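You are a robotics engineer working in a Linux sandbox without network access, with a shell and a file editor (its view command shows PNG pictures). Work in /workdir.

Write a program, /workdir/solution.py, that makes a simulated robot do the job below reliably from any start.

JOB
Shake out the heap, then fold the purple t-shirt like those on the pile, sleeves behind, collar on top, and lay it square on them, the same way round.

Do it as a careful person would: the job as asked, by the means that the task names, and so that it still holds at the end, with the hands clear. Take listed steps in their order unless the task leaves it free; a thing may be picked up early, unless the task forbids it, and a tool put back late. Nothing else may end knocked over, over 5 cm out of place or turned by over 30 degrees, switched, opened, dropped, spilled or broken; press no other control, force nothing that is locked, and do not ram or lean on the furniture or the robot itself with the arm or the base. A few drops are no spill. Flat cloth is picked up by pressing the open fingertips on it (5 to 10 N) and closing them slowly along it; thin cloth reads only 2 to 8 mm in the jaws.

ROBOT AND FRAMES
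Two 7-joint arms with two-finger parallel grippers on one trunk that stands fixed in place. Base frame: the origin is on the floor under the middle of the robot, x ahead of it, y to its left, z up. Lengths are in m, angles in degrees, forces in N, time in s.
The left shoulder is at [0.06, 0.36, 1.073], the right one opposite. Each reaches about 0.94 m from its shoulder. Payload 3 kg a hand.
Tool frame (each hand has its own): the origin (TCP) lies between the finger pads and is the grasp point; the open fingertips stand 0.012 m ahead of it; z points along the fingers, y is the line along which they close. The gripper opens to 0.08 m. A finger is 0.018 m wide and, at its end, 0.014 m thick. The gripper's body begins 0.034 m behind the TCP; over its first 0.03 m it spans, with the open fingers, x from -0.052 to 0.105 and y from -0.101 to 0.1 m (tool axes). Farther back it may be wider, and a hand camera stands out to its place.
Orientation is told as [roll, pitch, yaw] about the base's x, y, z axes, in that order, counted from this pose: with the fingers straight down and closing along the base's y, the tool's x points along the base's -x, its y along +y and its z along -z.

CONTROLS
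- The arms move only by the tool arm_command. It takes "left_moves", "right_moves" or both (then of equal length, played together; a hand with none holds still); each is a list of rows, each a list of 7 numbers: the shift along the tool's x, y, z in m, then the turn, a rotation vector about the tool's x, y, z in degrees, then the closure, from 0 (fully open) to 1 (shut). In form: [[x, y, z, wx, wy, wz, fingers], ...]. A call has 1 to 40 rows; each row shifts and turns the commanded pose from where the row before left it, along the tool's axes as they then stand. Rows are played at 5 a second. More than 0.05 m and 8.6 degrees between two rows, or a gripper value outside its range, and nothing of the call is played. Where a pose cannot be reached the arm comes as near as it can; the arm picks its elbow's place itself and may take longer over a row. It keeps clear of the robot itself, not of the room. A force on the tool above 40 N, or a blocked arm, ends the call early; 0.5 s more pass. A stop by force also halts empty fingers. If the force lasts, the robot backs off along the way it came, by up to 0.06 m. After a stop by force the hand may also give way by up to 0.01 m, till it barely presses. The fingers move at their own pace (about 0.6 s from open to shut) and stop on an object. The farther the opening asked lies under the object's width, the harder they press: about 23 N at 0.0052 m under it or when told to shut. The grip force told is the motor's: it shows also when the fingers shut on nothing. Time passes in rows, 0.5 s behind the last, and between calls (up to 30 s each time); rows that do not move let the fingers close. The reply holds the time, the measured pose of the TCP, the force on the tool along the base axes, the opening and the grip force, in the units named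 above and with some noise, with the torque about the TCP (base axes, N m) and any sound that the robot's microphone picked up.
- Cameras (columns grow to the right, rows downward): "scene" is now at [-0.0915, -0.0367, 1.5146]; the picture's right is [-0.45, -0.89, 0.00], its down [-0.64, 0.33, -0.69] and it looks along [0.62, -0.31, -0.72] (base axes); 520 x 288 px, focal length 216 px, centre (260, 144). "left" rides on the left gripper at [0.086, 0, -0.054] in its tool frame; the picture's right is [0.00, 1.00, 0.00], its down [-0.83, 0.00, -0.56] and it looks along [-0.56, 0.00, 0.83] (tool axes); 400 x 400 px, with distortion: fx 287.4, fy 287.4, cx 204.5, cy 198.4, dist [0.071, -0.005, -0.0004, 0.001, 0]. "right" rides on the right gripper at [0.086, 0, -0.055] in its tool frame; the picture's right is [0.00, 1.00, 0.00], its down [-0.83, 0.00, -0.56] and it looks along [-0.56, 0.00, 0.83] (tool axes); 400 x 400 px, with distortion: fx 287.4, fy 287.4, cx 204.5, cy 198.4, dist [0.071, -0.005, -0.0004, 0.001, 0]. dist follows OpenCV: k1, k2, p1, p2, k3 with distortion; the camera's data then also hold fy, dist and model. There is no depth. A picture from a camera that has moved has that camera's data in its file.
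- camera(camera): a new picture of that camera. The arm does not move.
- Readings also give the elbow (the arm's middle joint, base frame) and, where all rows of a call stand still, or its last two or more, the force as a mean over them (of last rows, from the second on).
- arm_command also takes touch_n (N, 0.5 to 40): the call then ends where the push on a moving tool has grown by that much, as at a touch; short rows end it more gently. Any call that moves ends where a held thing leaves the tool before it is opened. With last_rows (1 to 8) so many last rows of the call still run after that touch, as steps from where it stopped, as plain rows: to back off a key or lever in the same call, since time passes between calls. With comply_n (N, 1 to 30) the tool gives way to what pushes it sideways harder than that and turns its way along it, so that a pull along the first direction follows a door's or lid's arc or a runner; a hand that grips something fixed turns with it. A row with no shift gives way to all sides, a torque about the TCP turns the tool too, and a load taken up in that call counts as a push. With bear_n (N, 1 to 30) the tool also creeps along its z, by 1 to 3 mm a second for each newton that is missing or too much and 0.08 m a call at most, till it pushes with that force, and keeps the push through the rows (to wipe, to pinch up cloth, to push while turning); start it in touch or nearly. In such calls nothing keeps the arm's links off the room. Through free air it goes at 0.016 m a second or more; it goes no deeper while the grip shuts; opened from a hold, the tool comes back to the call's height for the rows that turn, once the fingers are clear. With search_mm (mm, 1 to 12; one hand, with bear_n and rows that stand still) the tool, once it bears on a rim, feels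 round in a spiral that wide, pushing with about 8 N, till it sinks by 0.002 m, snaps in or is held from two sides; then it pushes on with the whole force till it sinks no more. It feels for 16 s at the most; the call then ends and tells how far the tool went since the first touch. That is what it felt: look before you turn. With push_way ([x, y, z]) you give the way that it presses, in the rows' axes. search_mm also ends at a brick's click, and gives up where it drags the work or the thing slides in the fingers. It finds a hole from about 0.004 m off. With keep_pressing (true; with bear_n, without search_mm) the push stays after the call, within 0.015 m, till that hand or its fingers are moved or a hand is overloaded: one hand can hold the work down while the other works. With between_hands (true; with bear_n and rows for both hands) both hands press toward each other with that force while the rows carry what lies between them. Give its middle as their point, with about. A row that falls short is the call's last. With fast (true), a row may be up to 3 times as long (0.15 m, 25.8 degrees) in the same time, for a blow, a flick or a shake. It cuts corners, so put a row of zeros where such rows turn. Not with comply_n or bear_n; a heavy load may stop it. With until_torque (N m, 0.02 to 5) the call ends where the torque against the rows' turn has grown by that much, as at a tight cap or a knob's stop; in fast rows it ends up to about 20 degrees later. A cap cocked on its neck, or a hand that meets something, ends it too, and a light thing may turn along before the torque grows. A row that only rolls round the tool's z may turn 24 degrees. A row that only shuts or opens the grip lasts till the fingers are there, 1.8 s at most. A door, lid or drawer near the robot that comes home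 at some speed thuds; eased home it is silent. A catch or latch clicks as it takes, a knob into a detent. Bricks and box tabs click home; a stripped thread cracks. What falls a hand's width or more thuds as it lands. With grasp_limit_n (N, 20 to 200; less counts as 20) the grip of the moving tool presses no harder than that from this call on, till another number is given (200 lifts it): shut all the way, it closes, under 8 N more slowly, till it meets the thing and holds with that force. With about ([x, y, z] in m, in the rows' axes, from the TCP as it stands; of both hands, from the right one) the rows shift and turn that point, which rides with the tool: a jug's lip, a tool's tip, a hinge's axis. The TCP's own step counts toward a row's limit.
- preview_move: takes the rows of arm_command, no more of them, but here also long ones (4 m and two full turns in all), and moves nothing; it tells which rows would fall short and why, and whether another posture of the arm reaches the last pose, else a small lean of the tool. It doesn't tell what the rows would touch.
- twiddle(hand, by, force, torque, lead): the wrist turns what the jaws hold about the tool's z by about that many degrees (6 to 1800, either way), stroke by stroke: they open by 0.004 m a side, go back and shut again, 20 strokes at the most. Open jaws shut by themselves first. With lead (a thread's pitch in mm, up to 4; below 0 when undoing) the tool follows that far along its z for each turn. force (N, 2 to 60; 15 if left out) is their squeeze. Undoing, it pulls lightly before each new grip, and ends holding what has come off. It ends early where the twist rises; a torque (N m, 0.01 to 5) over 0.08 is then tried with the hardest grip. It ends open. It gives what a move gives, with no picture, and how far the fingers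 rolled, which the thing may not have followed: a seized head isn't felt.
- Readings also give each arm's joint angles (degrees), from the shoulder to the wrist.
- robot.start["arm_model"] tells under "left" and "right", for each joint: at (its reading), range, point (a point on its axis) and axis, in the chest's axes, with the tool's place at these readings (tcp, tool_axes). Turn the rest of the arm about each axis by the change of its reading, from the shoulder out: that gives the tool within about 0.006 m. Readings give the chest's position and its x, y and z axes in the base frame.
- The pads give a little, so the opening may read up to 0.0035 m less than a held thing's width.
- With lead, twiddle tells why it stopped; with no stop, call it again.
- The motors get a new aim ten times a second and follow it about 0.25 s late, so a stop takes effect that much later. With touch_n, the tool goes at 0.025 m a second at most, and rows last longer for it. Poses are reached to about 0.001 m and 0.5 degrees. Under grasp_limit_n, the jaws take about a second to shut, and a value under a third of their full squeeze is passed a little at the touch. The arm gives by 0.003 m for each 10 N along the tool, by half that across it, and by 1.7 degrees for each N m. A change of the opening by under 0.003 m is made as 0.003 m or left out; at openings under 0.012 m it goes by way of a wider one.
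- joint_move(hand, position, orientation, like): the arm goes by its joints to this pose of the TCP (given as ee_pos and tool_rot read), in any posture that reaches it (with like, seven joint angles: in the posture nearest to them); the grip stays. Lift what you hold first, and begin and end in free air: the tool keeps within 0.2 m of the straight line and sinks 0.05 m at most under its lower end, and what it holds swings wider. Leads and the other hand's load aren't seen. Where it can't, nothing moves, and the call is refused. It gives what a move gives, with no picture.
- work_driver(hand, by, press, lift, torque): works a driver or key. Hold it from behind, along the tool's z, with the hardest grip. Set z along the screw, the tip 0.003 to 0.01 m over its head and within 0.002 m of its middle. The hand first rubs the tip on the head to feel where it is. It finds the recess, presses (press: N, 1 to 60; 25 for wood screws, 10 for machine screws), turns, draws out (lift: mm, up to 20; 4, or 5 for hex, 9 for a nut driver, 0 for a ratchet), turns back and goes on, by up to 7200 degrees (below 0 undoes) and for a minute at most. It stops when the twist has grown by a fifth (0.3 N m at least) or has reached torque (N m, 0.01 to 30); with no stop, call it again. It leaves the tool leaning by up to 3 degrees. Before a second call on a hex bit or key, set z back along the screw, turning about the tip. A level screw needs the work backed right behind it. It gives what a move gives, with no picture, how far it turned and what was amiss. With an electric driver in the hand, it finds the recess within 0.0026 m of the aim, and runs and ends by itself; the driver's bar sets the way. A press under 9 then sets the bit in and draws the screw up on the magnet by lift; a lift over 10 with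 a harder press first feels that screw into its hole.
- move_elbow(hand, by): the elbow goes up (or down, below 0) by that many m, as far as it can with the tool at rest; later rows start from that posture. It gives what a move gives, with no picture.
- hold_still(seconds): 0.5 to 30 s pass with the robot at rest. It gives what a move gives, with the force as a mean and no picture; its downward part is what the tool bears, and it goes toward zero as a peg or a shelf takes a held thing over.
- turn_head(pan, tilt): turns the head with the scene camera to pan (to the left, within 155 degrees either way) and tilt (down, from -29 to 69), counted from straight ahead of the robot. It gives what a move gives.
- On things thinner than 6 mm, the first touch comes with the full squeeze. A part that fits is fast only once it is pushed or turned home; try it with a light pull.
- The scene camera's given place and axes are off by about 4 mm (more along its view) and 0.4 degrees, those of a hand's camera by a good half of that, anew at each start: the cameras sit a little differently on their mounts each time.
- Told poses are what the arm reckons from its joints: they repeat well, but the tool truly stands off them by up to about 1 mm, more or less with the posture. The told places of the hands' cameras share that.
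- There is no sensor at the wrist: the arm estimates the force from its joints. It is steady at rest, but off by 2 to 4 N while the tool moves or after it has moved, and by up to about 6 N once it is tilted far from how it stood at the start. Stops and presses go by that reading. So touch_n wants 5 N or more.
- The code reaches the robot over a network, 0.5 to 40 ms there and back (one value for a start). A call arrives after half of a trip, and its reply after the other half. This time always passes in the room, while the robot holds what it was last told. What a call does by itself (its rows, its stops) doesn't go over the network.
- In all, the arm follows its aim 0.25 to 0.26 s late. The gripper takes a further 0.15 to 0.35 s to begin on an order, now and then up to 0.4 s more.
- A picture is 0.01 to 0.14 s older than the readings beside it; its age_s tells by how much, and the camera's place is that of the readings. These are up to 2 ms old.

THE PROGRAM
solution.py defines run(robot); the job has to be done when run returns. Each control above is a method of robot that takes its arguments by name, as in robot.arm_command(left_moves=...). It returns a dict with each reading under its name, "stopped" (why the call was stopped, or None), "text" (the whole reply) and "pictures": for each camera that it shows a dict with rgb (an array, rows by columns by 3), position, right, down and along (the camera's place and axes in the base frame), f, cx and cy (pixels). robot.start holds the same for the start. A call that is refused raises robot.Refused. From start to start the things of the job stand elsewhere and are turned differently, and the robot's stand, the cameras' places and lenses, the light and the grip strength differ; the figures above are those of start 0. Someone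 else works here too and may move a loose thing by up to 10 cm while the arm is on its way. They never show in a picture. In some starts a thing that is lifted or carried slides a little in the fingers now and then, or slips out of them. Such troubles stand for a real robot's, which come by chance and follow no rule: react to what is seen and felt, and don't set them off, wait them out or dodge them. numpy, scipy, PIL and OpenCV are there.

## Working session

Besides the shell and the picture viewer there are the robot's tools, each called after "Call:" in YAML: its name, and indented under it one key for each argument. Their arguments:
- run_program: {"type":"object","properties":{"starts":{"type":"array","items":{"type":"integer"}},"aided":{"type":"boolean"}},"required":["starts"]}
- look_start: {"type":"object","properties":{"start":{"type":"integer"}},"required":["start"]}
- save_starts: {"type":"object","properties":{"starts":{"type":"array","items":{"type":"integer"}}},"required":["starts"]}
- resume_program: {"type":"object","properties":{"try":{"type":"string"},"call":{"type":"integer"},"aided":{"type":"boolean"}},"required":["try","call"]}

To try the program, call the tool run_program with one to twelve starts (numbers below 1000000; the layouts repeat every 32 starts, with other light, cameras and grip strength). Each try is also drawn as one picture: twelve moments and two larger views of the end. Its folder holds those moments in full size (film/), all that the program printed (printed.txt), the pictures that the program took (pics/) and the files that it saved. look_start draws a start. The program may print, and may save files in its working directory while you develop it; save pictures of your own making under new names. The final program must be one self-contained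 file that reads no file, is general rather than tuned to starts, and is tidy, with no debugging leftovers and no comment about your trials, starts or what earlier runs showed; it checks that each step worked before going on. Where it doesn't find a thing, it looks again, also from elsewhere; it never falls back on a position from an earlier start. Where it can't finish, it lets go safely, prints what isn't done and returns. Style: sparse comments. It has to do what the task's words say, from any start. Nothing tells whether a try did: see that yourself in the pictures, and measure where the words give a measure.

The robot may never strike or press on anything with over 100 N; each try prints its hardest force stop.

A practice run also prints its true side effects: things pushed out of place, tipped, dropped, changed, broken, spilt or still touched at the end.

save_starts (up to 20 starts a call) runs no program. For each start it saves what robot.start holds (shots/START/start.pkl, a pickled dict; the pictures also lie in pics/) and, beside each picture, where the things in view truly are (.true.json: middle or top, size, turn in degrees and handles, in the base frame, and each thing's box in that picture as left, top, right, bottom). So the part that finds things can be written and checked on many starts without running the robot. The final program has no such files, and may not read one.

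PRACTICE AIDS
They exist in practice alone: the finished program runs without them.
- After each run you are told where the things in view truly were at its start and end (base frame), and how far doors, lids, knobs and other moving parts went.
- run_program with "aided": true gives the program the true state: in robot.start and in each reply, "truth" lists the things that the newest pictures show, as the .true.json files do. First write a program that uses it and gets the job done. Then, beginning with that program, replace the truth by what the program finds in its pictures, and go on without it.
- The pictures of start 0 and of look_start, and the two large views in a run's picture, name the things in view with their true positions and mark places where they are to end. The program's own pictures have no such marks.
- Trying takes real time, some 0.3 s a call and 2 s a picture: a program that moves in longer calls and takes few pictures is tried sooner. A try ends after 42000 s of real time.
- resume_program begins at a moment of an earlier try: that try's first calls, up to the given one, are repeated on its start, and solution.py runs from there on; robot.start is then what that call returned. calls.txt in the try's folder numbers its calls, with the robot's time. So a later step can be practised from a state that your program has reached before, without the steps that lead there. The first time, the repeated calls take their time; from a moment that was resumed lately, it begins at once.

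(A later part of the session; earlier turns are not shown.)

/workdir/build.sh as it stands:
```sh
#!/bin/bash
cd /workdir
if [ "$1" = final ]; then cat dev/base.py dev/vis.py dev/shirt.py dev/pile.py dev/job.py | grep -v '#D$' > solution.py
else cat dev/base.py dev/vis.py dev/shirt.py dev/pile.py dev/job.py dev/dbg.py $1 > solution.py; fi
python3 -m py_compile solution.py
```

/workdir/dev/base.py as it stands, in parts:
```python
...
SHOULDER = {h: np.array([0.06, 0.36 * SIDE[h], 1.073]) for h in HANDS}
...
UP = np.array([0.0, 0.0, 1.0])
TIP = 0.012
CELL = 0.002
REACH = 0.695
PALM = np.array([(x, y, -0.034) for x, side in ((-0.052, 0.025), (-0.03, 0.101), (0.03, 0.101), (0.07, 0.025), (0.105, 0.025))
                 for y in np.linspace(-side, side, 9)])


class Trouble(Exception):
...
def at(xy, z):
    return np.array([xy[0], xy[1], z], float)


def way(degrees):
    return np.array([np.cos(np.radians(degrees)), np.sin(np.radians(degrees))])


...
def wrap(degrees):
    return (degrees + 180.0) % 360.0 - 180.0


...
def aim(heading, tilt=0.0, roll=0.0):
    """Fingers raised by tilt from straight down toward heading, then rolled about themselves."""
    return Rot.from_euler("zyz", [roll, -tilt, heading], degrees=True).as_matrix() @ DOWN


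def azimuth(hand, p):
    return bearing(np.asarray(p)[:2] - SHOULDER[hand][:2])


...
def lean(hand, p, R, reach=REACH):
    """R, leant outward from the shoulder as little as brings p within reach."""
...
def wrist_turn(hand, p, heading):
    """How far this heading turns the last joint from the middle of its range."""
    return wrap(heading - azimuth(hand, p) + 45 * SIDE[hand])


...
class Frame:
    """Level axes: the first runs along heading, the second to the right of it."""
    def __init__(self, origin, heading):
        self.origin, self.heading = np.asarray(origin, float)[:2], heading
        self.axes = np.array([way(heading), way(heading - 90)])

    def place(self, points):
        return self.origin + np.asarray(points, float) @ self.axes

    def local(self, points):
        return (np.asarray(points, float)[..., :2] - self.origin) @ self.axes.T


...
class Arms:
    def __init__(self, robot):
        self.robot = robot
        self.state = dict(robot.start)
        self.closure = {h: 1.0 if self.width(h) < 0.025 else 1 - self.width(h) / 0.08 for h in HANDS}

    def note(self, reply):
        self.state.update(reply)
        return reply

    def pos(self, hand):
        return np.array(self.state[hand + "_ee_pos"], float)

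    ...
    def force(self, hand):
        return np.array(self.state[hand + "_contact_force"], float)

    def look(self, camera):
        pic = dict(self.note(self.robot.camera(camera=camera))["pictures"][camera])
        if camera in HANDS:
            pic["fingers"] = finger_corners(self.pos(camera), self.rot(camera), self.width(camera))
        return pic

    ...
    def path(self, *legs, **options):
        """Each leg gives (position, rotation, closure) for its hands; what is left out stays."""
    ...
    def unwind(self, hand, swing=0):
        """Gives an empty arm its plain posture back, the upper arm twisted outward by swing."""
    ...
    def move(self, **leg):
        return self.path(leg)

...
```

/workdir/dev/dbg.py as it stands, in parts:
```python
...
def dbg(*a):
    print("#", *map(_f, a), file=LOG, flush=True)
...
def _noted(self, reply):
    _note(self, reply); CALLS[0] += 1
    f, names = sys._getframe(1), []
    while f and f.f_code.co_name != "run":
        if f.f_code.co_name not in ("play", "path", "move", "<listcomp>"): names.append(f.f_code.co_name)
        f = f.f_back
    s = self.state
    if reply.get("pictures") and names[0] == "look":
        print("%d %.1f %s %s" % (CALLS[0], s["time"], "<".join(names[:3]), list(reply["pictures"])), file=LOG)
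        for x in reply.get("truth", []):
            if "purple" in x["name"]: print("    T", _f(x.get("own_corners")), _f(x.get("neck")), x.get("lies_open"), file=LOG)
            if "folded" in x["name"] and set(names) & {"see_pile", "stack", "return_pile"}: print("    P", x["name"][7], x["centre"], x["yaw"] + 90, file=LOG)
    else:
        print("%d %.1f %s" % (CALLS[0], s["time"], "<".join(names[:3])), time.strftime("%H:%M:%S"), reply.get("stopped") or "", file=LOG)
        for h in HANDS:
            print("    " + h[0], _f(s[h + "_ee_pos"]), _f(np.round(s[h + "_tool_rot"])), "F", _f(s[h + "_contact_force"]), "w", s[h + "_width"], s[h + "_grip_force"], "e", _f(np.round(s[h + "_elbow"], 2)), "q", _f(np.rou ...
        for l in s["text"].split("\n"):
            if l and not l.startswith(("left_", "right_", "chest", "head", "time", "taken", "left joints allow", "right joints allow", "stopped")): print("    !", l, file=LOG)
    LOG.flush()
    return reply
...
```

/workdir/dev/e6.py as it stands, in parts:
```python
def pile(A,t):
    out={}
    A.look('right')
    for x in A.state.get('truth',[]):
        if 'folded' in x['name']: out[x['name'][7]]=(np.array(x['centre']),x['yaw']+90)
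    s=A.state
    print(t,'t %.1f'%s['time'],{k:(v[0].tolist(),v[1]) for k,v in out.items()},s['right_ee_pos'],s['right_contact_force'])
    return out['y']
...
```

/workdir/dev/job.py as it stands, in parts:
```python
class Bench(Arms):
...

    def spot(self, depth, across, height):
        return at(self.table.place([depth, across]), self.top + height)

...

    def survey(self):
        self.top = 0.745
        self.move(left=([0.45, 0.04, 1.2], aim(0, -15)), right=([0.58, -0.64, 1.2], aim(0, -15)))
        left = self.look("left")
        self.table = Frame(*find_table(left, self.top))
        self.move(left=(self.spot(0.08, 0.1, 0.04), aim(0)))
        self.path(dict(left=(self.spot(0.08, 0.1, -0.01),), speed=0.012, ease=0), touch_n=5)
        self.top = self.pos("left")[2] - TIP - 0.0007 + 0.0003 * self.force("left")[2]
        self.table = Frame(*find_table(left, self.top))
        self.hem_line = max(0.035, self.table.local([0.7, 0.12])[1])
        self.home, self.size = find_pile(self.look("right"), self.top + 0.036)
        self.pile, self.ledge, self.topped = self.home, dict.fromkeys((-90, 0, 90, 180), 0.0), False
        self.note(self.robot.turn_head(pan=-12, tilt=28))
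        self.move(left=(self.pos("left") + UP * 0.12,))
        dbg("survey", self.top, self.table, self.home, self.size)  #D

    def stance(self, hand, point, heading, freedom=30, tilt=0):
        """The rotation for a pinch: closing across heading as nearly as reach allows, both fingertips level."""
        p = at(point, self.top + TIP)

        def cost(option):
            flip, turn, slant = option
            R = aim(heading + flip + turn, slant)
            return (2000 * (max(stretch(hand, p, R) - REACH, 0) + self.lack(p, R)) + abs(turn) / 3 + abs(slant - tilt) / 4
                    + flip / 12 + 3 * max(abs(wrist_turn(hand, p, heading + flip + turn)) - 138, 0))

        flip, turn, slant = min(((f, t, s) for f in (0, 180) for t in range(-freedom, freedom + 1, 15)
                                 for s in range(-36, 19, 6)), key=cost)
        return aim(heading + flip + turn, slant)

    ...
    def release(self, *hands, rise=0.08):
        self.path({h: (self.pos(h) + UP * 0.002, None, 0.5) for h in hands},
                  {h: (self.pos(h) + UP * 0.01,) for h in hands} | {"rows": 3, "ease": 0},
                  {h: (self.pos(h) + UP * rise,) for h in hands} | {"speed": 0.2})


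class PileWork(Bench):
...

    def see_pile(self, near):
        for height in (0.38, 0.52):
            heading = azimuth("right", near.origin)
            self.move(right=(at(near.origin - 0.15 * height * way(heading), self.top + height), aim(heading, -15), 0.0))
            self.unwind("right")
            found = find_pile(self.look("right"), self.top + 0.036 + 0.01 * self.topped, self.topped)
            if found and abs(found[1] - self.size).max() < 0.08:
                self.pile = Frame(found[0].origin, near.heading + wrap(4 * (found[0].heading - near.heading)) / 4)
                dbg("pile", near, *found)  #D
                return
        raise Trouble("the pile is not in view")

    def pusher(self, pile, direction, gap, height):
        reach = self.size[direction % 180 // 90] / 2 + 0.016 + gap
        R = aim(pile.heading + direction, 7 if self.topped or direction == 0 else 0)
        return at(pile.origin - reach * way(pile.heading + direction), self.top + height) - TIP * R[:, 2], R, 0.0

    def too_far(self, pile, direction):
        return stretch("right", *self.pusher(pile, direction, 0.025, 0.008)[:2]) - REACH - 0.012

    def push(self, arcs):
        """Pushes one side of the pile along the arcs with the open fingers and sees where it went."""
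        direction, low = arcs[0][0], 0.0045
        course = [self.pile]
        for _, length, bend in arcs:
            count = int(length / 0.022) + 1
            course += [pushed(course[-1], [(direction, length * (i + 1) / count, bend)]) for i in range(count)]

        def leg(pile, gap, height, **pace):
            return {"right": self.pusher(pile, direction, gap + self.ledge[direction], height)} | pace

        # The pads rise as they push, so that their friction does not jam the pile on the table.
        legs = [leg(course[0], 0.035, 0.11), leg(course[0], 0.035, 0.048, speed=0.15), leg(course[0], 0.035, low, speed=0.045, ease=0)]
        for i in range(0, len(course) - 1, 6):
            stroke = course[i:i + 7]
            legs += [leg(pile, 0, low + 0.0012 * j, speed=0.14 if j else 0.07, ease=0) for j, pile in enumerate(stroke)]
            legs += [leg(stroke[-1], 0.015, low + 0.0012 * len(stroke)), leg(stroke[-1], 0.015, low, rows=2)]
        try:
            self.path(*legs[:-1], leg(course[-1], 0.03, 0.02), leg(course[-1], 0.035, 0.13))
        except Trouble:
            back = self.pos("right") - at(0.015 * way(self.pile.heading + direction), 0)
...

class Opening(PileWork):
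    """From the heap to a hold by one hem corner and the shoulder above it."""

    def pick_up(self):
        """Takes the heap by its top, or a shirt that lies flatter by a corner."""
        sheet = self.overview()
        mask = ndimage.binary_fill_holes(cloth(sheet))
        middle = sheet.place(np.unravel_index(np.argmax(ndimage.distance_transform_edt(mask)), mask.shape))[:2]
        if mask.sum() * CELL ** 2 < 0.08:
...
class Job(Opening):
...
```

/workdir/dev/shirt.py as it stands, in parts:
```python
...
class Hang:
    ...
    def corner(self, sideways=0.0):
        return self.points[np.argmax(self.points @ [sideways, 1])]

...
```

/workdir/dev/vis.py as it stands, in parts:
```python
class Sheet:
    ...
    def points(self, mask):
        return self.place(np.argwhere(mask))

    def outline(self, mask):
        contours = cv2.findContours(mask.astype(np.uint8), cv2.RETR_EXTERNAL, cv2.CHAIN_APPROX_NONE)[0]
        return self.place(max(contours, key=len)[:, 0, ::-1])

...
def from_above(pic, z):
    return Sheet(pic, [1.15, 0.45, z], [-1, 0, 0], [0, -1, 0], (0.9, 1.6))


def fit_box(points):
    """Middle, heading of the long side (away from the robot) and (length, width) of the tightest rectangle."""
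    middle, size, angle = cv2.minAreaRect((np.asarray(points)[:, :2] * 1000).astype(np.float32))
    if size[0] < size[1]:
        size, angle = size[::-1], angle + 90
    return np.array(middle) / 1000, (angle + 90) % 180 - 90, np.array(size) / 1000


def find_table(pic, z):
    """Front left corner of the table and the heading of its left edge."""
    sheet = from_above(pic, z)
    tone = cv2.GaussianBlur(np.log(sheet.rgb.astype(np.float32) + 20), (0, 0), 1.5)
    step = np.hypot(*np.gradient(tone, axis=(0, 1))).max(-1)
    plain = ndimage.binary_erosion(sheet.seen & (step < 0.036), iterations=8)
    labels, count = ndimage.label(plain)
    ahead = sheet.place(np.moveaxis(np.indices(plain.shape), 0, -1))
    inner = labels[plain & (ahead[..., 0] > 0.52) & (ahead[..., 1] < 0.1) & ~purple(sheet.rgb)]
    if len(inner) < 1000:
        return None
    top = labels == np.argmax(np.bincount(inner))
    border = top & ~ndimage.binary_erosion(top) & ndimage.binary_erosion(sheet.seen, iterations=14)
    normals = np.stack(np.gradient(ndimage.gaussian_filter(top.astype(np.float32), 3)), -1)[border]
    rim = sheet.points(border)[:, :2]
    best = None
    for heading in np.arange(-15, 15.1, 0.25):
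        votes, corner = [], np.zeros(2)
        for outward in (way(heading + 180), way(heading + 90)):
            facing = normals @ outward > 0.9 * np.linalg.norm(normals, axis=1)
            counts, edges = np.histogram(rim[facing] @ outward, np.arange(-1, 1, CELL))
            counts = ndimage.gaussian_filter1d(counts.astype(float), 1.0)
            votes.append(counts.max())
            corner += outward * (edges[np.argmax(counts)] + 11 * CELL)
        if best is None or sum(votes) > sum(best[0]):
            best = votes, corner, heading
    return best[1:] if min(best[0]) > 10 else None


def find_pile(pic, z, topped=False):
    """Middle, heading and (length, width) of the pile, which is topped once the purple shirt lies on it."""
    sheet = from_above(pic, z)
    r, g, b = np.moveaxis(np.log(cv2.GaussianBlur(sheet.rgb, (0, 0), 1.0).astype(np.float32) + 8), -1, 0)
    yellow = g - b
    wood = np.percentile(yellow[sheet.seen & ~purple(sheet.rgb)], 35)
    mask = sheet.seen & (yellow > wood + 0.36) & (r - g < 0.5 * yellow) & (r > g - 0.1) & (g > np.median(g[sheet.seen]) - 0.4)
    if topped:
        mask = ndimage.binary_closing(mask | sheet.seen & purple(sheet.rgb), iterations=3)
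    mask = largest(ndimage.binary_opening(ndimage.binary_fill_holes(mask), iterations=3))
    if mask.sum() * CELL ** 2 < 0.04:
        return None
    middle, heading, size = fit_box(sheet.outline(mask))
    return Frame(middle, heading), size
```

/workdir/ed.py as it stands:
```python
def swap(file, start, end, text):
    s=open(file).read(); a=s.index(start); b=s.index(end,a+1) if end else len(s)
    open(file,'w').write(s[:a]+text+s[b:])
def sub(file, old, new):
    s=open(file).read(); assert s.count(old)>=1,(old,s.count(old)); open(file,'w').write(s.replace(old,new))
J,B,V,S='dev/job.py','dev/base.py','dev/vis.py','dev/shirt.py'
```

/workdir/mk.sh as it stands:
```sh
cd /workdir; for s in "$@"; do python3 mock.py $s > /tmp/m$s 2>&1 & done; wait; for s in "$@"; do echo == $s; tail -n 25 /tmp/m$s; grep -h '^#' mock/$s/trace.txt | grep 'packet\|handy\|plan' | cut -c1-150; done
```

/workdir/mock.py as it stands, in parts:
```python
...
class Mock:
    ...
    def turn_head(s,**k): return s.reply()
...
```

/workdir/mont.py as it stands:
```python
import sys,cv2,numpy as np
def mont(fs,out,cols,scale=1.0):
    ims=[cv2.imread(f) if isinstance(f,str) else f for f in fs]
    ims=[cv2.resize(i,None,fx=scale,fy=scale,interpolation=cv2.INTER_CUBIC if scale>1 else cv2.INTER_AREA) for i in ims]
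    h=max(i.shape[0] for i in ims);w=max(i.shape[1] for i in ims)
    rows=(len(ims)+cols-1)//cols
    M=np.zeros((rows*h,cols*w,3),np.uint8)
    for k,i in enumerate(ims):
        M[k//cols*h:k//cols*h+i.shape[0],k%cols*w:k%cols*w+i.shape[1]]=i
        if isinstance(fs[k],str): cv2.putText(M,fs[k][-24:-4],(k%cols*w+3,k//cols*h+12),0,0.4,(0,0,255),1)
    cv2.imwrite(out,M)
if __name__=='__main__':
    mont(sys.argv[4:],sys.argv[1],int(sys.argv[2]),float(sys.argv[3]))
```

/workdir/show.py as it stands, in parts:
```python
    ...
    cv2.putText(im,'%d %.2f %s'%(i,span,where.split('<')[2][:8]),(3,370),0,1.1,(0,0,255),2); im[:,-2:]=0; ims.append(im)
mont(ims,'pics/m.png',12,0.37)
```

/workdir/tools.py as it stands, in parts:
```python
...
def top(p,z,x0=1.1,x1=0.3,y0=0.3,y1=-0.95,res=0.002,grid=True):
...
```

```bash
cd /workdir && for r in 018_start0 018_start4 019_start2 020_start2 021_start2 022_start2; do echo == $r; grep -E -A2 "fold_across" runs/$r/trace.txt | grep -E "^    [lr]|^#" | cut -c1-90; done | head -90; python3 - <<'EOF'
import cv2, numpy as np, glob
ims=[]
for n in ('018_start0/v112','018_start0/v117','018_start0/v124','018_start4/v158','018_start4/v163','018_start4/v171','023_start2/v013','023_start2/v018','023_start2/v024'):
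    im=cv2.imread('runs/%s.jpg'%n)
    if im is None: print(n); continue
    im=im[150:380,140:540]
    im=cv2.resize(im,None,fx=1.4,fy=1.4,interpolation=cv2.INTER_CUBIC)
    for i in range(0,im.shape[1],35): im[::7,i]=0
    for i in range(0,im.shape[0],35): im[i,::7]=0
    cv2.putText(im,n,(5,20),0,0.6,(0,0,255),2)
    ims.append(im)
from mont import mont
mont(ims,'pics/m.png',3,1)
EOF
```

```text
== 018_start0
    l [0.5568,-0.047,1.195] [-0,8,-5] F [1.3,0.5,-0.4] w 0.0802 0.2 e [0.22,0.25,1.34] q [
    r [0.5225,-0.4851,1.195] [0,8,-5] F [-0.3,-0.1,-0.9] w 0.0798 0.1 e [0.08,-0.38,1.4] q
    l [0.5569,-0.0467,1.195] [-0,8,-5] F [1.9,-1,0.7] w 0.0802 0.1 e [0.22,0.25,1.34] q [2
    r [0.5221,-0.485,1.195] [0,8,-5] F [-0.3,0.1,0.3] w 0.0798 0.0 e [0.09,-0.34,1.4] q [-
    l [0.49,0.0285,0.7677] [0,-12,-60] F [1.3,0,0.7] w 0.0445 0.1 e [0.26,0.24,1.3] q [28,
    r [0.7122,0.0272,0.7678] [-0,-18,70] F [0.2,-0.3,0.3] w 0.0441 0.0 e [0.36,-0.28,1.16]
    l [0.4912,0.0275,0.7617] [0,-12,-60] F [0,0.1,5.8] w 0.0049 22.7 e [0.26,0.24,1.3] q [
    r [0.7124,0.0293,0.7631] [-0,-18,70] F [-1.7,-1,5.6] w 0.008 4.2 e [0.37,-0.28,1.16] q
    l [0.4925,0.1343,1.132] [-0,-32,-56] F [1.6,-1.6,-0.5] w 0.0049 23.2 e [-0,0.36,1.39] 
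    r [0.7095,0.1344,1.131] [-0,-32,67] F [-0.7,-0.4,-0.6] w 0.0072 2.4 e [0.3,-0.27,1.27]
# drawn 0.2584 {left:[-0.1203,0.3071],right:[0.1217,0.2962]}
    l [0.4935,-0.2418,0.7812] [-0,-12,-46] F [1.7,0.3,1.5] w 0.0049 23.2 e [0.27,0.14,1.2]
    r [0.7104,-0.2369,0.7787] [-0,-12,56] F [-0.8,1.2,2.4] w 0.0072 3.1 e [0.34,-0.39,1.24
    l [0.4935,-0.2413,0.8605] [-0,-12,-46] F [2.1,-1.2,-0.3] w 0.0399 0.1 e [0.26,0.16,1.2
    r [0.711,-0.2375,0.8572] [0,-12,56] F [-1,0.1,-0.3] w 0.0403 0.0 e [0.31,-0.4,1.28] q 
== 018_start4
    l [0.5533,0.0092,1.193] [0,8,2] F [-0.5,-0.4,-1.9] w 0.0801 0.2 e [0.19,0.28,1.36] q [
    r [0.5713,-0.4293,1.192] [-0,8,2] F [0.1,1,-0.9] w 0.0796 0.1 e [0.12,-0.37,1.39] q [3
    l [0.5537,0.01,1.192] [0,8,2] F [-1.4,-1,-1.7] w 0.0801 0.2 e [0.19,0.28,1.36] q [23,1
    r [0.5713,-0.4297,1.192] [0,8,2] F [0.8,0.1,0.6] w 0.0796 0.1 e [0.13,-0.36,1.39] q [-
    l [0.4547,0.0764,0.7655] [-0,-12,-52] F [-0.5,0.5,-0.5] w 0.044 0.1 e [0.25,0.25,1.32]
    r [0.7145,0.1002,0.7657] [-0,-18,77] F [0.4,-0.1,0.9] w 0.0444 0.1 e [0.36,-0.24,1.11]
    l [0.457,0.0753,0.76] [0,-12,-52] F [-0.4,0.6,7.1] w 0.0053 5.8 e [0.25,0.24,1.31] q [
    r [0.7155,0.1019,0.7601] [0,-18,77] F [-0.4,0,5.8] w 0.0041 24.5 e [0.36,-0.24,1.1] q 
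    l [0.4452,0.1739,1.125] [-0,-32,-49] F [-1.6,1.6,-1.9] w 0.0041 2.4 e [-0.06,0.4,1.38]
    r [0.7,0.2067,1.125] [-4,-37,76] F [-0.5,0.4,-0.7] w 0.0041 24.3 e [0.32,-0.23,1.23] q
# drawn 0.2552 {left:[-0.1009,0.3078],right:[0.1554,0.3061]}
    l [0.4919,-0.2018,0.7784] [0,-12,-39] F [-1.6,-0.2,-0.5] w 0.0043 2.6 e [0.28,0.16,1.2
    r [0.7462,-0.1678,0.7769] [0,-12,63] F [-0.3,0.1,1] w 0.0041 24.2 e [0.36,-0.37,1.2] q
    l [0.4925,-0.2024,0.8579] [0,-12,-39] F [-0.8,0.9,-0.2] w 0.0403 0.0 e [0.26,0.19,1.26
    r [0.7462,-0.1683,0.8565] [0,-12,63] F [0.4,0.6,0.2] w 0.0399 0.0 e [0.34,-0.38,1.24] 
== 019_start2
    l [0.5515,-0.0423,1.198] [-0,8,-2] F [3.3,0.2,-0.2] w 0.0799 0.1 e [0.21,0.26,1.34] q 
    r [0.532,-0.4818,1.198] [0,8,-2] F [-0.6,-0.7,1.5] w 0.0796 0.0 e [0.09,-0.38,1.4] q [
    l [0.5518,-0.0419,1.198] [-0,8,-2] F [2.9,0.5,-0.3] w 0.0799 0.1 e [0.21,0.26,1.34] q 
    r [0.532,-0.4823,1.198] [0,8,-2] F [1.1,0.6,2] w 0.0796 0.0 e [0.1,-0.35,1.4] q [-44,-
    l [0.4752,0.0522,0.7729] [-0,-12,-57] F [2.4,1.2,1.9] w 0.0439 0.1 e [0.25,0.24,1.31] 
    r [0.6847,0.0401,0.7731] [-0,-18,72] F [-0.4,-1.3,4.7] w 0.0445 0.0 e [0.36,-0.28,1.18
    l [0.4767,0.0513,0.7669] [0,-12,-58] F [4.2,0.7,5.8] w 0.0044 26.9 e [0.25,0.24,1.31] 
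    r [0.6848,0.0402,0.7722] [0,-18,72] F [-1,-1.5,5.5] w 0.0078 4.2 e [0.36,-0.28,1.18] q
    l [0.4749,0.12,1.122] [-0,-32,-54] F [1.7,0.1,-0.6] w 0.0041 27.5 e [-0.01,0.37,1.39] 
    r [0.6809,0.1298,1.122] [-0,-32,68] F [0.3,-0.7,-1.1] w 0.0031 28.6 e [0.29,-0.28,1.29
# drawn 0.2709 {left:[-0.099,0.3324],right:[0.1502,0.3112]}
    l [0.4929,-0.2466,0.7854] [0,-12,-44] F [1.7,3,0.4] w 0.0041 27.5 e [0.28,0.15,1.19] q
    r [0.701,-0.2347,0.7848] [-0,-12,59] F [-0.2,0.3,2.7] w 0.0031 27.7 e [0.33,-0.4,1.25]
    l [0.4929,-0.246,0.8043] [0,-12,-44] F [3,0.4,0.2] w 0.0401 0.2 e [0.28,0.16,1.2] q [3
    r [0.6998,-0.2351,0.8289] [-0,-12,59] F [0.1,-1.1,-0.5] w 0.0398 0.1 e [0.31,-0.4,1.27
== 020_start2
    l [0.5514,-0.0423,1.199] [-0,8,-2] F [2,0.1,-0.5] w 0.0799 0.1 e [0.21,0.26,1.34] q [2
    r [0.5308,-0.481,1.199] [-0,8,-3] F [0.3,0.9,1.1] w 0.0799 0.0 e [0.09,-0.38,1.4] q [-
    l [0.5515,-0.0421,1.199] [-0,8,-2] F [2.6,0.9,-0.7] w 0.0799 0.1 e [0.21,0.26,1.34] q 
    r [0.5305,-0.4813,1.199] [-0,8,-2] F [1.3,0.8,1.6] w 0.0799 0.1 e [0.1,-0.34,1.4] q [-
    l [0.4715,0.0544,0.7718] [7,-12,-67] F [2.8,1.4,1.8] w 0.0609 0.1 e [0.24,0.23,1.31] q
    r [0.6916,0.0405,0.7716] [7,-18,76] F [0.5,-0.7,2.8] w 0.0595 0.1 e [0.37,-0.29,1.16] 
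    l [0.486,0.1217,1.127] [-0,-31,-62] F [3.6,0.4,-1.2] w 0.0034 30.0 e [0.01,0.36,1.4] q
    r [0.7064,0.1337,1.125] [-0,-32,72] F [0.6,-0.4,-0.2] w 0.0068 14.7 e [0.31,-0.27,1.27
# drawn 0.271 {left:[-0.0822,0.3152],right:[0.1582,0.3097]}
    l [0.4992,-0.2361,0.7855] [0,-20,-63] F [2.6,3.2,0.1] w 0.0034 30.7 e [0.25,0.14,1.21]
    r [0.7237,-0.2255,0.7853] [-0,-20,71] F [-0.6,0.5,3.5] w 0.0068 15.0 e [0.34,-0.42,1.2
    l [0.4998,-0.2365,0.864] [0,-20,-63] F [2.4,0.6,-1.3] w 0.0405 0.2 e [0.24,0.16,1.26] 
    r [0.7243,-0.2258,0.8633] [-0,-20,71] F [2.5,0.7,0.4] w 0.0398 0.0 e [0.32,-0.43,1.27]
== 021_start2
    l [0.5511,-0.0423,1.198] [-0,8,-3] F [3.2,0.1,0.4] w 0.0799 0.0 e [0.21,0.26,1.34] q [
    r [0.5315,-0.4802,1.199] [-0,8,-2] F [-0.8,0.3,1.9] w 0.0799 0.0 e [0.09,-0.38,1.4] q 
    l [0.5511,-0.0422,1.198] [-0,8,-3] F [2.5,0.3,0] w 0.0799 0.1 e [0.21,0.26,1.34] q [29
    r [0.5314,-0.4805,1.2] [-0,8,-2] F [0.2,0.1,0.5] w 0.0799 0.0 e [0.1,-0.34,1.4] q [-44
    l [0.4651,0.0545,0.7779] [14,-12,-67] F [1.3,1.6,1.2] w 0.0609 0.2 e [0.23,0.22,1.31] 
    r [0.6935,0.0407,0.7766] [14,-18,76] F [-0.8,-1.8,0.1] w 0.0598 0.0 e [0.37,-0.29,1.14
    l [0.4808,0.124,1.127] [-0,-32,-62] F [3.5,-0.1,-0.1] w 0.0034 31.0 e [-0,0.36,1.39] q
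    r [0.7122,0.1349,1.126] [0,-32,72] F [-0.9,-1.1,0.7] w 0.0071 11.6 e [0.31,-0.26,1.26]
# drawn 0.271 {left:[-0.0843,0.3171],right:[0.1582,0.3097]}
    l [0.4947,-0.2369,0.7857] [0,-20,-63] F [3,1.7,0.5] w 0.0034 30.9 e [0.26,0.14,1.21] q
    r [0.7311,-0.2255,0.7845] [0,-20,72] F [-1.1,0.5,4.8] w 0.0075 12.3 e [0.35,-0.42,1.22
    l [0.4939,-0.237,0.8643] [0,-20,-63] F [1.6,0.8,0.9] w 0.0405 0.0 e [0.24,0.16,1.26] q
    r [0.7302,-0.2259,0.8623] [0,-20,72] F [0.2,-0.9,0.9] w 0.0405 0.1 e [0.32,-0.42,1.26]
== 022_start2
    l [0.5523,-0.0421,1.199] [0,8,-2] F [2.5,0.2,-0.7] w 0.0799 0.0 e [0.21,0.26,1.34] q [
    r [0.5312,-0.482,1.199] [0,8,-3] F [0,1,1.3] w 0.0799 0.0 e [0.09,-0.38,1.4] q [-1,-9,
    l [0.5522,-0.0413,1.199] [0,8,-2] F [3.6,0.7,-0.1] w 0.0799 0.1 e [0.21,0.26,1.34] q [
    r [0.5311,-0.4819,1.199] [0,8,-2] F [1.1,0.3,1.1] w 0.0799 0.1 e [0.1,-0.35,1.4] q [-4
    l [0.4784,0.1704,1.139] [0,-32,-73] F [1.8,1,-1.4] w 0.0 21.4 e [-0.02,0.3,1.38] q [-1
    r [0.7668,0.1578,1.139] [-10,-44,74] F [-0.1,-0.9,-0.7] w 0.0 24.7 e [0.36,-0.28,1.16]
# drawn 0.45
    l [0.4607,-0.3135,0.7838] [0,-24,-72] F [0.6,1.7,0.7] w 0.0 21.8 e [0.27,0.13,1.17] q 
    r [0.7431,-0.3255,0.7836] [-0,-24,67] F [-0.6,-0.5,-1.6] w 0.0 24.5 e [0.3,-0.59,1.08]
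    l [0.4615,-0.3125,0.8638] [0,-24,-72] F [1.9,2.1,-0.9] w 0.0401 0.0 e [0.27,0.15,1.22]
    r [0.7429,-0.3251,0.8633] [-0,-24,67] F [-0.9,-0.2,0] w 0.0401 0.1 e [0.28,-0.59,1.12]
```

View /workdir/pics/m.png

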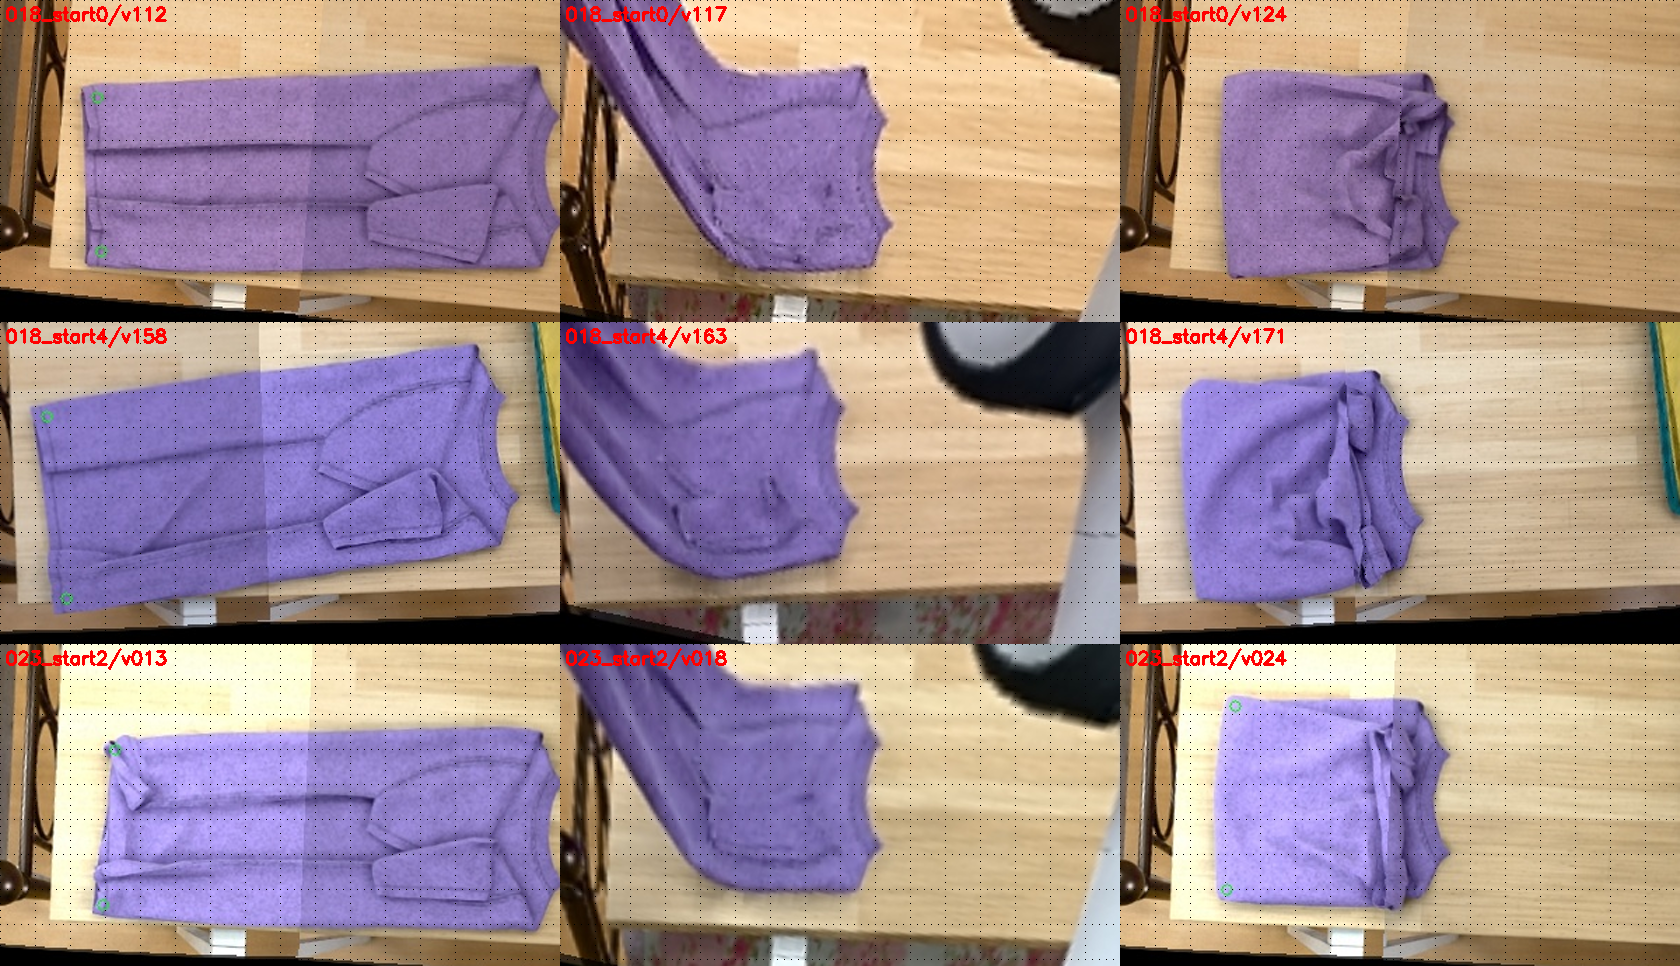

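```bash
cd /workdir && cp -r dev dev_023 && cat > dev/pile.py <<'EOF'


def pushed(middle, heading, side, length, bend):
    """The pile after a push toward side (counted from its heading) along an arc of bend degrees a metre."""
    turn = length * bend
    return middle + length * np.sinc(turn / 360) * way(heading + side + turn / 2), heading + turn


def push_point(middle, heading, side, bend, gap):
    """Where the fingers stand for that push: the tighter the arc, the farther from the middle of the edge."""
    depth, width = (np.where(side % 180 == turn, *PILE) for turn in (0, 90))
    aside = np.clip(bend / 2500, 0.065 - width / 2, width / 2 - 0.065)
    return middle - (depth / 2 + 0.016 + gap) * way(heading + side) + aside * way(heading + side - 90)


def pile_miss(middle, heading, goal):
    """How far the pile's ends are from goal's; the collar's end counts most."""
    collar, fold = (np.linalg.norm((middle + u * way(heading)).T - goal.place([u, 0]), axis=-1) for u in (0.19, -0.19))
    return 0.75 * collar + 0.25 * fold


def plan_pushes(pile, goal, table, fence):
    """Up to three pushes (side, length, bend) toward goal that stay in reach, on the table and right of fence."""
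    def pushes(plans):
        return [(90 * np.round(side) % 360, length * (length > 0.006), bend * np.where(np.round(side) % 2, *BEND))
                for side, length, bend in plans]

    def cost(plans):
        middle, heading, total = pile.origin[:, None], pile.heading, 0
        for side, length, bend in pushes(plans):
            for share in (0, 0.5, 1):
                pose = pushed(middle, heading, side, share * length, bend)
                fingers = push_point(*pose, side, bend, 0.035 * (share == 0)).T
                depth, across = table.local(pose[0].T).T
                left = across - [0.14, 0.18] @ abs(way(pose[1] - table.heading))
                beyond = [np.linalg.norm(fingers - SHOULDER["right"][:2], axis=1) - 0.8, fence + 0.06 - table.local(fingers)[:, 1]]
                beyond += [0.085 - depth, depth - 0.37, fence - left] if share else []
                total += (length > 0) * (0.0007 + 3 * np.maximum(beyond, 0).sum(0))
            middle, heading = pose
            total += length * (0.01 + (bend / 2500) ** 2)
        return total + pile_miss(middle, heading, goal)

    random = np.random.default_rng(0)
    plans = random.uniform([[0], [0], [-1]], [[4], [0.6], [1]], (3, 3, 6000)) ** [[1], [2], [1]]
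    for scatter in np.geomspace(0.3, 0.01, 40):
        best = plans[..., np.argsort(cost(plans))[:200]]
        change = random.normal(0, [[0.25], [0.2 * scatter], [2 * scatter]], (3, 3, 3000))
        plans = np.dstack([best, np.clip(best.repeat(15, -1) + change, [[-9], [0], [-1]], [[9], [0.4], [1]])])
    return [tuple(map(float, push)) for push in pushes(best[..., 0]) if push[1]]
EOF
python3 - <<'EOF'
from ed import *
sub(B,"REACH = 0.695\n","REACH = 0.695\nPILE = np.array([0.345, 0.275])\nBEND = (300, 260)\n")
swap(V,"def fit_box","def find_table",'''def fit_box(points, heading):
    """The tightest rectangle: a frame in its middle, turned as nearly to heading as it goes, and its size in that."""
    middle, _, angle = cv2.minAreaRect((points[:, :2] * 1000).astype(np.float32))
    box = Frame(np.array(middle) / 1000, heading + wrap(4 * (angle - heading)) / 4)
    return box, np.ptp(box.local(points), axis=0)


''')
swap(V,"def find_pile","    sheet = from_above(pic, z)\n    r, g, b",'''def find_pile(pic, z, heading, topped=False):
    """The frame of the pile, which is topped once the purple shirt lies on it."""
''')
swap(V,"    middle, heading, size = fit_box(sheet.outline(mask))",None,'''    pile, size = fit_box(sheet.outline(mask), heading)
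    dbg("pile", pile, size)  #D
    return pile if abs(size - PILE).max() < (0.08 if topped else 0.03) else None
''')
swap(J,"    def survey","    def stance",'''    def search(self, hand, find, poses, name):
        for pose in poses:
            if np.linalg.norm(self.pos(hand) - pose[0]) > 0.01:
                self.move(**{hand: (*pose, 0.0)})
                self.unwind(hand)
            pic = self.look(hand)
            found = find(pic)
            if found:
                return found, pic
        raise Trouble(f"the {name} is not in view")

    def survey(self):
        """Finds the table's corner, its height by touch, and the pile."""
        lefts = [([x, y, 1.2], aim(0, -15)) for x, y in ((0.45, 0.04), (0.5, 0.14), (0.42, -0.04))]
        rights = [([x, y, z], aim(0, -15)) for x, y, z in ((0.58, -0.64, 1.2), (0.62, -0.8, 1.3), (0.62, -0.5, 1.3))]
        self.move(left=lefts[0], right=rights[0])
        self.table, pic = self.search("left", lambda pic: find_table(pic, 0.745), lefts, "table")
        self.move(left=(at(self.table.place([0.08, 0.1]), 0.79), aim(0)))
        self.path(dict(left=(self.pos("left") - UP * 0.06,), speed=0.012, ease=0), touch_n=5)
        self.top = self.pos("left")[2] - TIP - 0.0007 + 0.0003 * self.force("left")[2]
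        self.move(left=(self.pos("left") + UP * 0.12,))
        self.table = find_table(pic, self.top) or self.table
        self.hem_line = max(0.035, self.table.local([0.7, 0.12])[1])
        self.pile = self.home = self.search("right", lambda pic: find_pile(pic, self.top + 0.036, 0), rights, "pile")[0]
        self.note(self.robot.turn_head(pan=-12, tilt=28))
        dbg("survey", self.top, self.table, self.home)  #D

''')
sub(V,"return best[1:] if min","return Frame(*best[1:]) if min")
sub(V,'"""Front left corner of the table and the heading of its left edge."""','"""The frame at the table\'s front left corner."""')
sub(J,'''    def spot(self''','''    def __init__(self, robot):
        super().__init__(robot)
        self.top = self.table = self.hem_line = self.pile = self.home = None
        self.topped = False
        self.ledge = dict.fromkeys((0, 90, 180, 270), 0.0)

    def spot(self''')
swap(J,"    def see_pile","class Opening",'''    def see_pile(self, near):
        heading = azimuth("right", near.origin)
        poses = [(at(near.origin - 0.15 * height * way(heading), self.top + height), aim(heading, -15)) for height in (0.38, 0.5, 0.62)]
        level = self.top + 0.036 + 0.012 * self.topped
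        dbg("expect", near)  #D
        self.pile = self.search("right", lambda pic: find_pile(pic, level, near.heading, self.topped), poses, "pile")[0]

    def push(self, side, length, bend):
        """Pushes the pile along an arc with the open fingers and sees where it went."""
        course = [pushed(self.pile.origin, self.pile.heading, side, run, bend)
                  for run in np.linspace(0, length, int(length * (1 + abs(bend) / 500) / 0.022) + 2)]
        flip = any(abs(wrist_turn("right", push_point(*pose, side, bend, 0), pose[1] + side)) > 148 for pose in course)
        tilt, low = 7 if self.topped or flip or side == 0 else 0, 0.0045

        def leg(pose, gap, height, **pace):
            tips = at(push_point(*pose, side, bend, gap + self.ledge[side]), self.top + height)
            R = lean("right", tips + UP * TIP, aim(pose[1] + side + 180 * flip, -tilt if flip else tilt), REACH + 0.008)
            return {"right": (tips - TIP * R[:, 2] + UP * 0.054 * abs(R[2, 1]), R, 0.0)} | pace

        # The pads rise as they push, so that their friction does not jam the pile on the table.
        legs = [leg(course[0], 0.035, 0.11), leg(course[0], 0.035, 0.048, speed=0.15), leg(course[0], 0.035, low, speed=0.045, ease=0)]
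        for i in range(0, len(course) - 1, 6):
            stroke = course[i:i + 7]
            legs += [leg(pose, 0, low + 0.0012 * j, speed=0.14 if j else 0.07, ease=0) for j, pose in enumerate(stroke)]
            legs += [leg(stroke[-1], 0.015, low + 0.0012 * len(stroke)), leg(stroke[-1], 0.015, low, rows=2)]
        try:
            self.path(*legs[:-1], leg(course[-1], 0.03, 0.02), leg(course[-1], 0.035, 0.13))
        except Trouble:
            back = self.pos("right") - at(0.015 * way(course[len(course) // 2][1] + side), 0)
            self.path({"right": (back,)}, {"right": (back + UP * 0.12,)})
            return self.see_pile(Frame(*course[len(course) // 2]))
        middle, heading = course[-1]
        self.see_pile(Frame(middle, heading))
        if abs(self.pile.heading - heading) < 4:
            self.ledge[side] += np.clip((self.pile.origin - middle) @ way(heading + side), -0.008, 0.03)

    def drag(self, goal):
        """Draws the pile's middle toward goal with the fingertips pressed on its top."""
        step = at(goal - self.pile.origin, 0)
        p = at(self.pile.origin + 0.05 * way(self.table.heading + 90), self.top + 0.04 + TIP)
        R = self.stance("right", p, azimuth("right", p))
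        self.path({"right": (p + UP * 0.06, R, 0.0)}, {"right": (p + UP * 0.01,), "speed": 0.1})
        self.path({"right": (p - UP * 0.01,), "speed": 0.012, "ease": 0}, touch_n=5)
        with contextlib.suppress(Trouble):
            self.path({"rows": 3}, {"right": (self.pos("right") + step,), "speed": 0.06}, bear_n=14)
        self.move(right=(self.pos("right") + UP * 0.06,))
        self.see_pile(Frame(goal, self.pile.heading))

    def slide_pile(self, goal, near, fence=0.0):
        """Pushes the pile to goal; a long last push ends short, to be finished after a look."""
        for _ in range(9):
            miss = pile_miss(self.pile.origin, self.pile.heading, goal)
            plan = plan_pushes(self.pile, goal, self.table, fence) if miss > near else []
            dbg("plan", miss, plan)  #D
            if not plan:
                break
            side, length, bend = plan[0]
            self.push(side, length - 0.03 * (len(plan) == 1 and length > 0.08), bend)
        return pile_miss(self.pile.origin, self.pile.heading, goal)

    def park_pile(self):
        """Makes room for the length of the shirt."""
        for _ in range(3):
            corners = self.pile.place(PILE / 2 * [[1, -1], [-1, -1]])
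            lack = self.hem_line + 0.755 - self.table.local(corners)[:, 1].min()
            if lack < 0.02:
                return
            turn = np.clip(min(self.table.heading, 0) - self.pile.heading, -100 * lack, 100 * lack)
            length = lack - 0.002 * abs(turn)
            self.push(270, length, turn / length)

    def fetch_pile(self, goal, fence):
        """Draws the pile near, turns it by pushing its near end, and pushes it the rest of the way."""
        self.see_pile(self.pile)
        for _ in range(9):
            turn = goal.heading - self.pile.heading
            staging = self.table.place([0.125, self.table.local(goal.origin)[1] + 0.05 + 0.003 * max(turn, 0)])
            if np.linalg.norm(self.pile.origin - staging) > 0.07:
                self.drag(staging)
            elif turn > 12:
                self.push(0, turn / BEND[1], BEND[1])
            elif self.slide_pile(goal, 0.007, fence) < 0.015:
                return
            else:
                self.drag(staging)
        raise Trouble("the pile would not come within reach of both hands")

    def return_pile(self):
        self.see_pile(self.pile)
        if self.slide_pile(self.home, 0.014) > 0.04:
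            raise Trouble("the pile is not back in its place")


''')
EOF
cat > t3.py <<'EOF'
from tools import *
import time
exec(open('dev/pile.py').read())
for T,H in ((((0.47,0.10),-4.8),((0.7096,-0.7913),-4.1)),(((0.4589,0.1521),-1.8),((0.7072,-0.5558),1)),(((0.464,0.1279),-3.2),((0.6775,-0.68),-14)),(((0.452,0.16),0),((0.798,-0.6585),7)),(((0.45,0.23),4),((0.786,-0.505),10)),(((0.4574,0.1022),-2.8),((0.6745,-0.674),9.5))):
    T,H=Frame(*T),Frame(*H); P=Frame(T.place([0.14,0.39+max(0.035,T.local([0.7,0.12])[1])-0.035]),T.heading+85)
    for k in range(5):
        t=time.time(); plan=plan_pushes(P,H,T,0)
        if not plan or pile_miss(P.origin,P.heading,H)<0.014: break
        P=Frame(*pushed(P.origin,P.heading,*plan[0])); print(np.round(plan,3).tolist(),T.local(P.origin).round(3),round(P.heading),round(pile_miss(P.origin,P.heading,H),3),round(time.time()-t,2))
    print()
EOF
python3 t3.py
```

```text
[[180.0, 0.177, -90.497], [270.0, 0.396, -172.218]] [0.1   0.562] 64 0.479 0.25
[[270.0, 0.396, -172.232]] [0.313 0.868] -4 0.0 0.24

[[180.0, 0.083, -252.576], [270.0, 0.289, -211.371]] [0.118 0.469] 62 0.373 0.23
[[270.0, 0.29, -211.274]] [0.27 0.7 ] 1 0.0 0.24

[[180.0, 0.096, -252.917], [270.0, 0.37, -193.296]] [0.112 0.481] 57 0.457 0.24
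[[270.0, 0.37, -193.037]] [0.258 0.795] -14 0.0 0.24

[[180.0, 0.134, -110.447], [270.0, 0.395, -159.827]] [0.111 0.525] 70 0.475 0.23
[[270.0, 0.395, -159.815]] [0.346 0.819] 7 0.0 0.24

[[180.0, 0.068, -236.892], [270.0, 0.276, -229.083]] [0.125 0.548] 73 0.362 0.23
[[270.0, 0.276, -228.916]] [0.284 0.756] 10 0.0 0.23

[[180.0, 0.173, -126.45], [270.0, 0.274, -185.951]] [0.093 0.555] 60 0.346 0.23
[[270.0, 0.274, -185.981]] [0.255 0.765] 9 0.0 0.23
```

```bash
cd /workdir && sed -i 's/self\.size/PILE/' dev/job.py && sed -i 's/{"see_pile", "stack", "return_pile"}/{"see_pile"}/' dev/dbg.py && cat > dev/x5.py <<'EOF'


def run(robot):
    job = Job(robot)
    job.survey()
    job.park_pile()
    job.pick_up()
    job.path(dict(right=(job.pos("right") + UP * 0.4,)), dict(right=job.pose("right", job.spot(0.42, 0.12, 0.42), 20)),
             dict(right=job.pose("right", job.spot(0.42, 0.12, 0.14), 20), speed=0.2))
    job.release("right")
    dbg("parked", job.table.local(job.pile.origin), job.hem_line)
    fence = 0.18 + job.hem_line - 0.035
    goal = Frame(job.table.place([0.14, fence + 0.2]), job.table.heading + 85)
    try:
        job.fetch_pile(goal, fence - 0.01)
    except Trouble as e:
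        print(e)
    dbg("goal", goal, job.pile)
    print("fetched", job.state["time"], pile_miss(job.pile.origin, job.pile.heading, goal))
    job.return_pile()
    print("back", job.state["time"], pile_miss(job.pile.origin, job.pile.heading, job.home))
EOF
./build.sh dev/x5.py && bash mk.sh 0 2
```

```text
== 0
fetched 108.2 0.0010344688531457747
61 ['right CLOSE 0.23', 'right CLOSE 0.24']
back 137.5 0.0007494440403118427
end 137.50000000000063 Frame([0.7103,-0.7912],-4.1) ((0.709, -0.791), -4) [0.002,-0.8161] [0.2128,-0.6194]
# plan 0.0989 [[90,0.0222,6.408],[0,0.0852,112.4]]
# plan 0.0905 [[0,0.085,108]]
# plan 0.0311 [[0,0.0288,112.1]]
# plan 0.001 []
# plan 0.642 [[180,0.1816,-85.34],[270,0.4,-171.1]]
# plan 0.4832 [[270,0.3996,-171.1]]
# plan 0.0389 [[270,0.0305,-165.4]]
# plan 0.0007 []
== 2
17 ['right REACH 0.75', 'right REACH 0.76', 'right REACH 0.77']
18 ['right REACH 0.76', 'right REACH 0.77']
19 ['right REACH 0.74']
the pile is not in view
fetched 34.8 0.6949493035429519
Traceback (most recent call last):
  File "/workdir/mock.py", line 105, in <module>
    m=Mock(); run(m); print('end',m.t,_f(m.P),LAY[2:],_f(m.P.local(m.x).min(0)),_f(m.P.local(m.x).max(0)))
              ~~~^^^
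  File "<string>", line 1078, in run
  File "<string>", line 710, in return_pile
  File "<string>", line 627, in see_pile
  File "<string>", line 553, in search
Trouble: the pile is not in view
```

```bash
cd /workdir && grep -vE "^    l" mock/2/trace.txt | cut -c1-110 | tail -52
```

```text
# survey 0.7443 Frame([0.4627,0.239],4.5) Frame([0.7875,-0.5041],10.0)
8 15.4 push<park_pile 07:17:39 
    r [0.8224,-0.5882,0.7652] [5,-1,-89] F [0,0,0] w 0.08 0 e [0,0,1.4] q [0,0,0,0,0,0,0]
9 16.9 push<park_pile 07:17:39 
    r [0.8252,-0.5735,0.8881] [2,-1,-90] F [0,0,0] w 0.08 0 e [0,0,1.4] q [0,0,0,0,0,0,0]
# expect Frame([0.8101,-0.7621],0.0)
10 18.4 search<see_pile<push 07:17:39 
    r [0.7599,-0.7352,1.124] [0,-12,-28] F [0,0,0] w 0.08 0 e [0,0,1.4] q [0,0,0,0,0,0,0]
11 18.4 look<search<see_pile ['right']
# pile Frame([0.8192,-0.7642],-0.4) [0.3247,0.2777]
12 20.3 overview<pick_up 07:17:39 
    r [0.6079,-0.3313,1.194] [0,8,5] F [0,0,0] w 0.08 0 e [0,0,1.4] q [0,0,0,0,0,0,0]
13 20.3 look<view<overview ['left']
14 20.3 look<view<overview ['right']
15 22.4 pick_up 07:17:40 
    r [0.718,-0.12,0.7863] [-0,0,-0] F [0,0,0] w 0.08 0 e [0,0,1.4] q [0,0,0,0,0,0,0]
16 24.1 grip<pick_up 07:17:40 
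    r [0.718,-0.12,0.7863] [-0,0,-0] F [0,0,0] w 0.006 0 e [0,0,1.4] q [0,0,0,0,0,0,0]
17 28.2  07:17:41 
    r [0.8908,0.1524,0.8843] [15,-51,13] F [0,0,0] w 0.006 0 e [0,0,1.4] q [0,0,0,0,0,0,0]
    ! right REACH 0.75
    ! right REACH 0.76
    ! right REACH 0.77
18 29.9 release 07:17:42 
    r [0.8908,0.1524,0.9643] [17,-55,11] F [0,0,0] w 0.04 0 e [0,0,1.4] q [0,0,0,0,0,0,0]
    ! right REACH 0.76
    ! right REACH 0.77
# parked [0.2768,1.028] 0.1373
# expect Frame([0.8192,-0.7642],-0.4)
19 32.8 search<see_pile<fetch_pile 07:17:42 
    r [0.7689,-0.7374,1.124] [0,-14,-28] F [0,0,0] w 0.08 0 e [0,0,1.4] q [0,0,0,0,0,0,0]
    ! right REACH 0.74
20 32.8 look<search<see_pile ['right']
# pile Frame([0.8311,-0.7642],-0.4) [0.3001,0.2778]
21 33.7 search<see_pile<fetch_pile 07:17:42 
    r [0.753,-0.7289,1.244] [0,-23,-28] F [0,0,0] w 0.08 0 e [0,0,1.4] q [0,0,0,0,0,0,0]
22 33.7 look<search<see_pile ['right']
23 34.8 search<see_pile<fetch_pile 07:17:42 
    r [0.7372,-0.7205,1.364] [-0,-36,-28] F [0,0,0] w 0.08 0 e [0,0,1.4] q [0,0,0,0,0,0,0]
24 34.8 look<search<see_pile ['right']
# goal Frame([0.6401,-0.2308],89.5) Frame([0.8192,-0.7642],-0.4)
# expect Frame([0.8192,-0.7642],-0.4)
25 36.1 search<see_pile<return_pile 07:17:43 
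    r [0.7689,-0.7374,1.124] [0,-14,-28] F [0,0,0] w 0.08 0 e [0,0,1.4] q [0,0,0,0,0,0,0]
26 36.1 look<search<see_pile ['right']
# pile Frame([0.8311,-0.7642],-0.4) [0.3001,0.2778]
27 37.0 search<see_pile<return_pile 07:17:43 
    r [0.753,-0.7289,1.244] [0,-23,-28] F [0,0,0] w 0.08 0 e [0,0,1.4] q [0,0,0,0,0,0,0]
28 37.0 look<search<see_pile ['right']
29 38.1 search<see_pile<return_pile 07:17:43 
    r [0.7372,-0.7205,1.364] [-0,-36,-28] F [0,0,0] w 0.08 0 e [0,0,1.4] q [0,0,0,0,0,0,0]
30 38.1 look<search<see_pile ['right']
```

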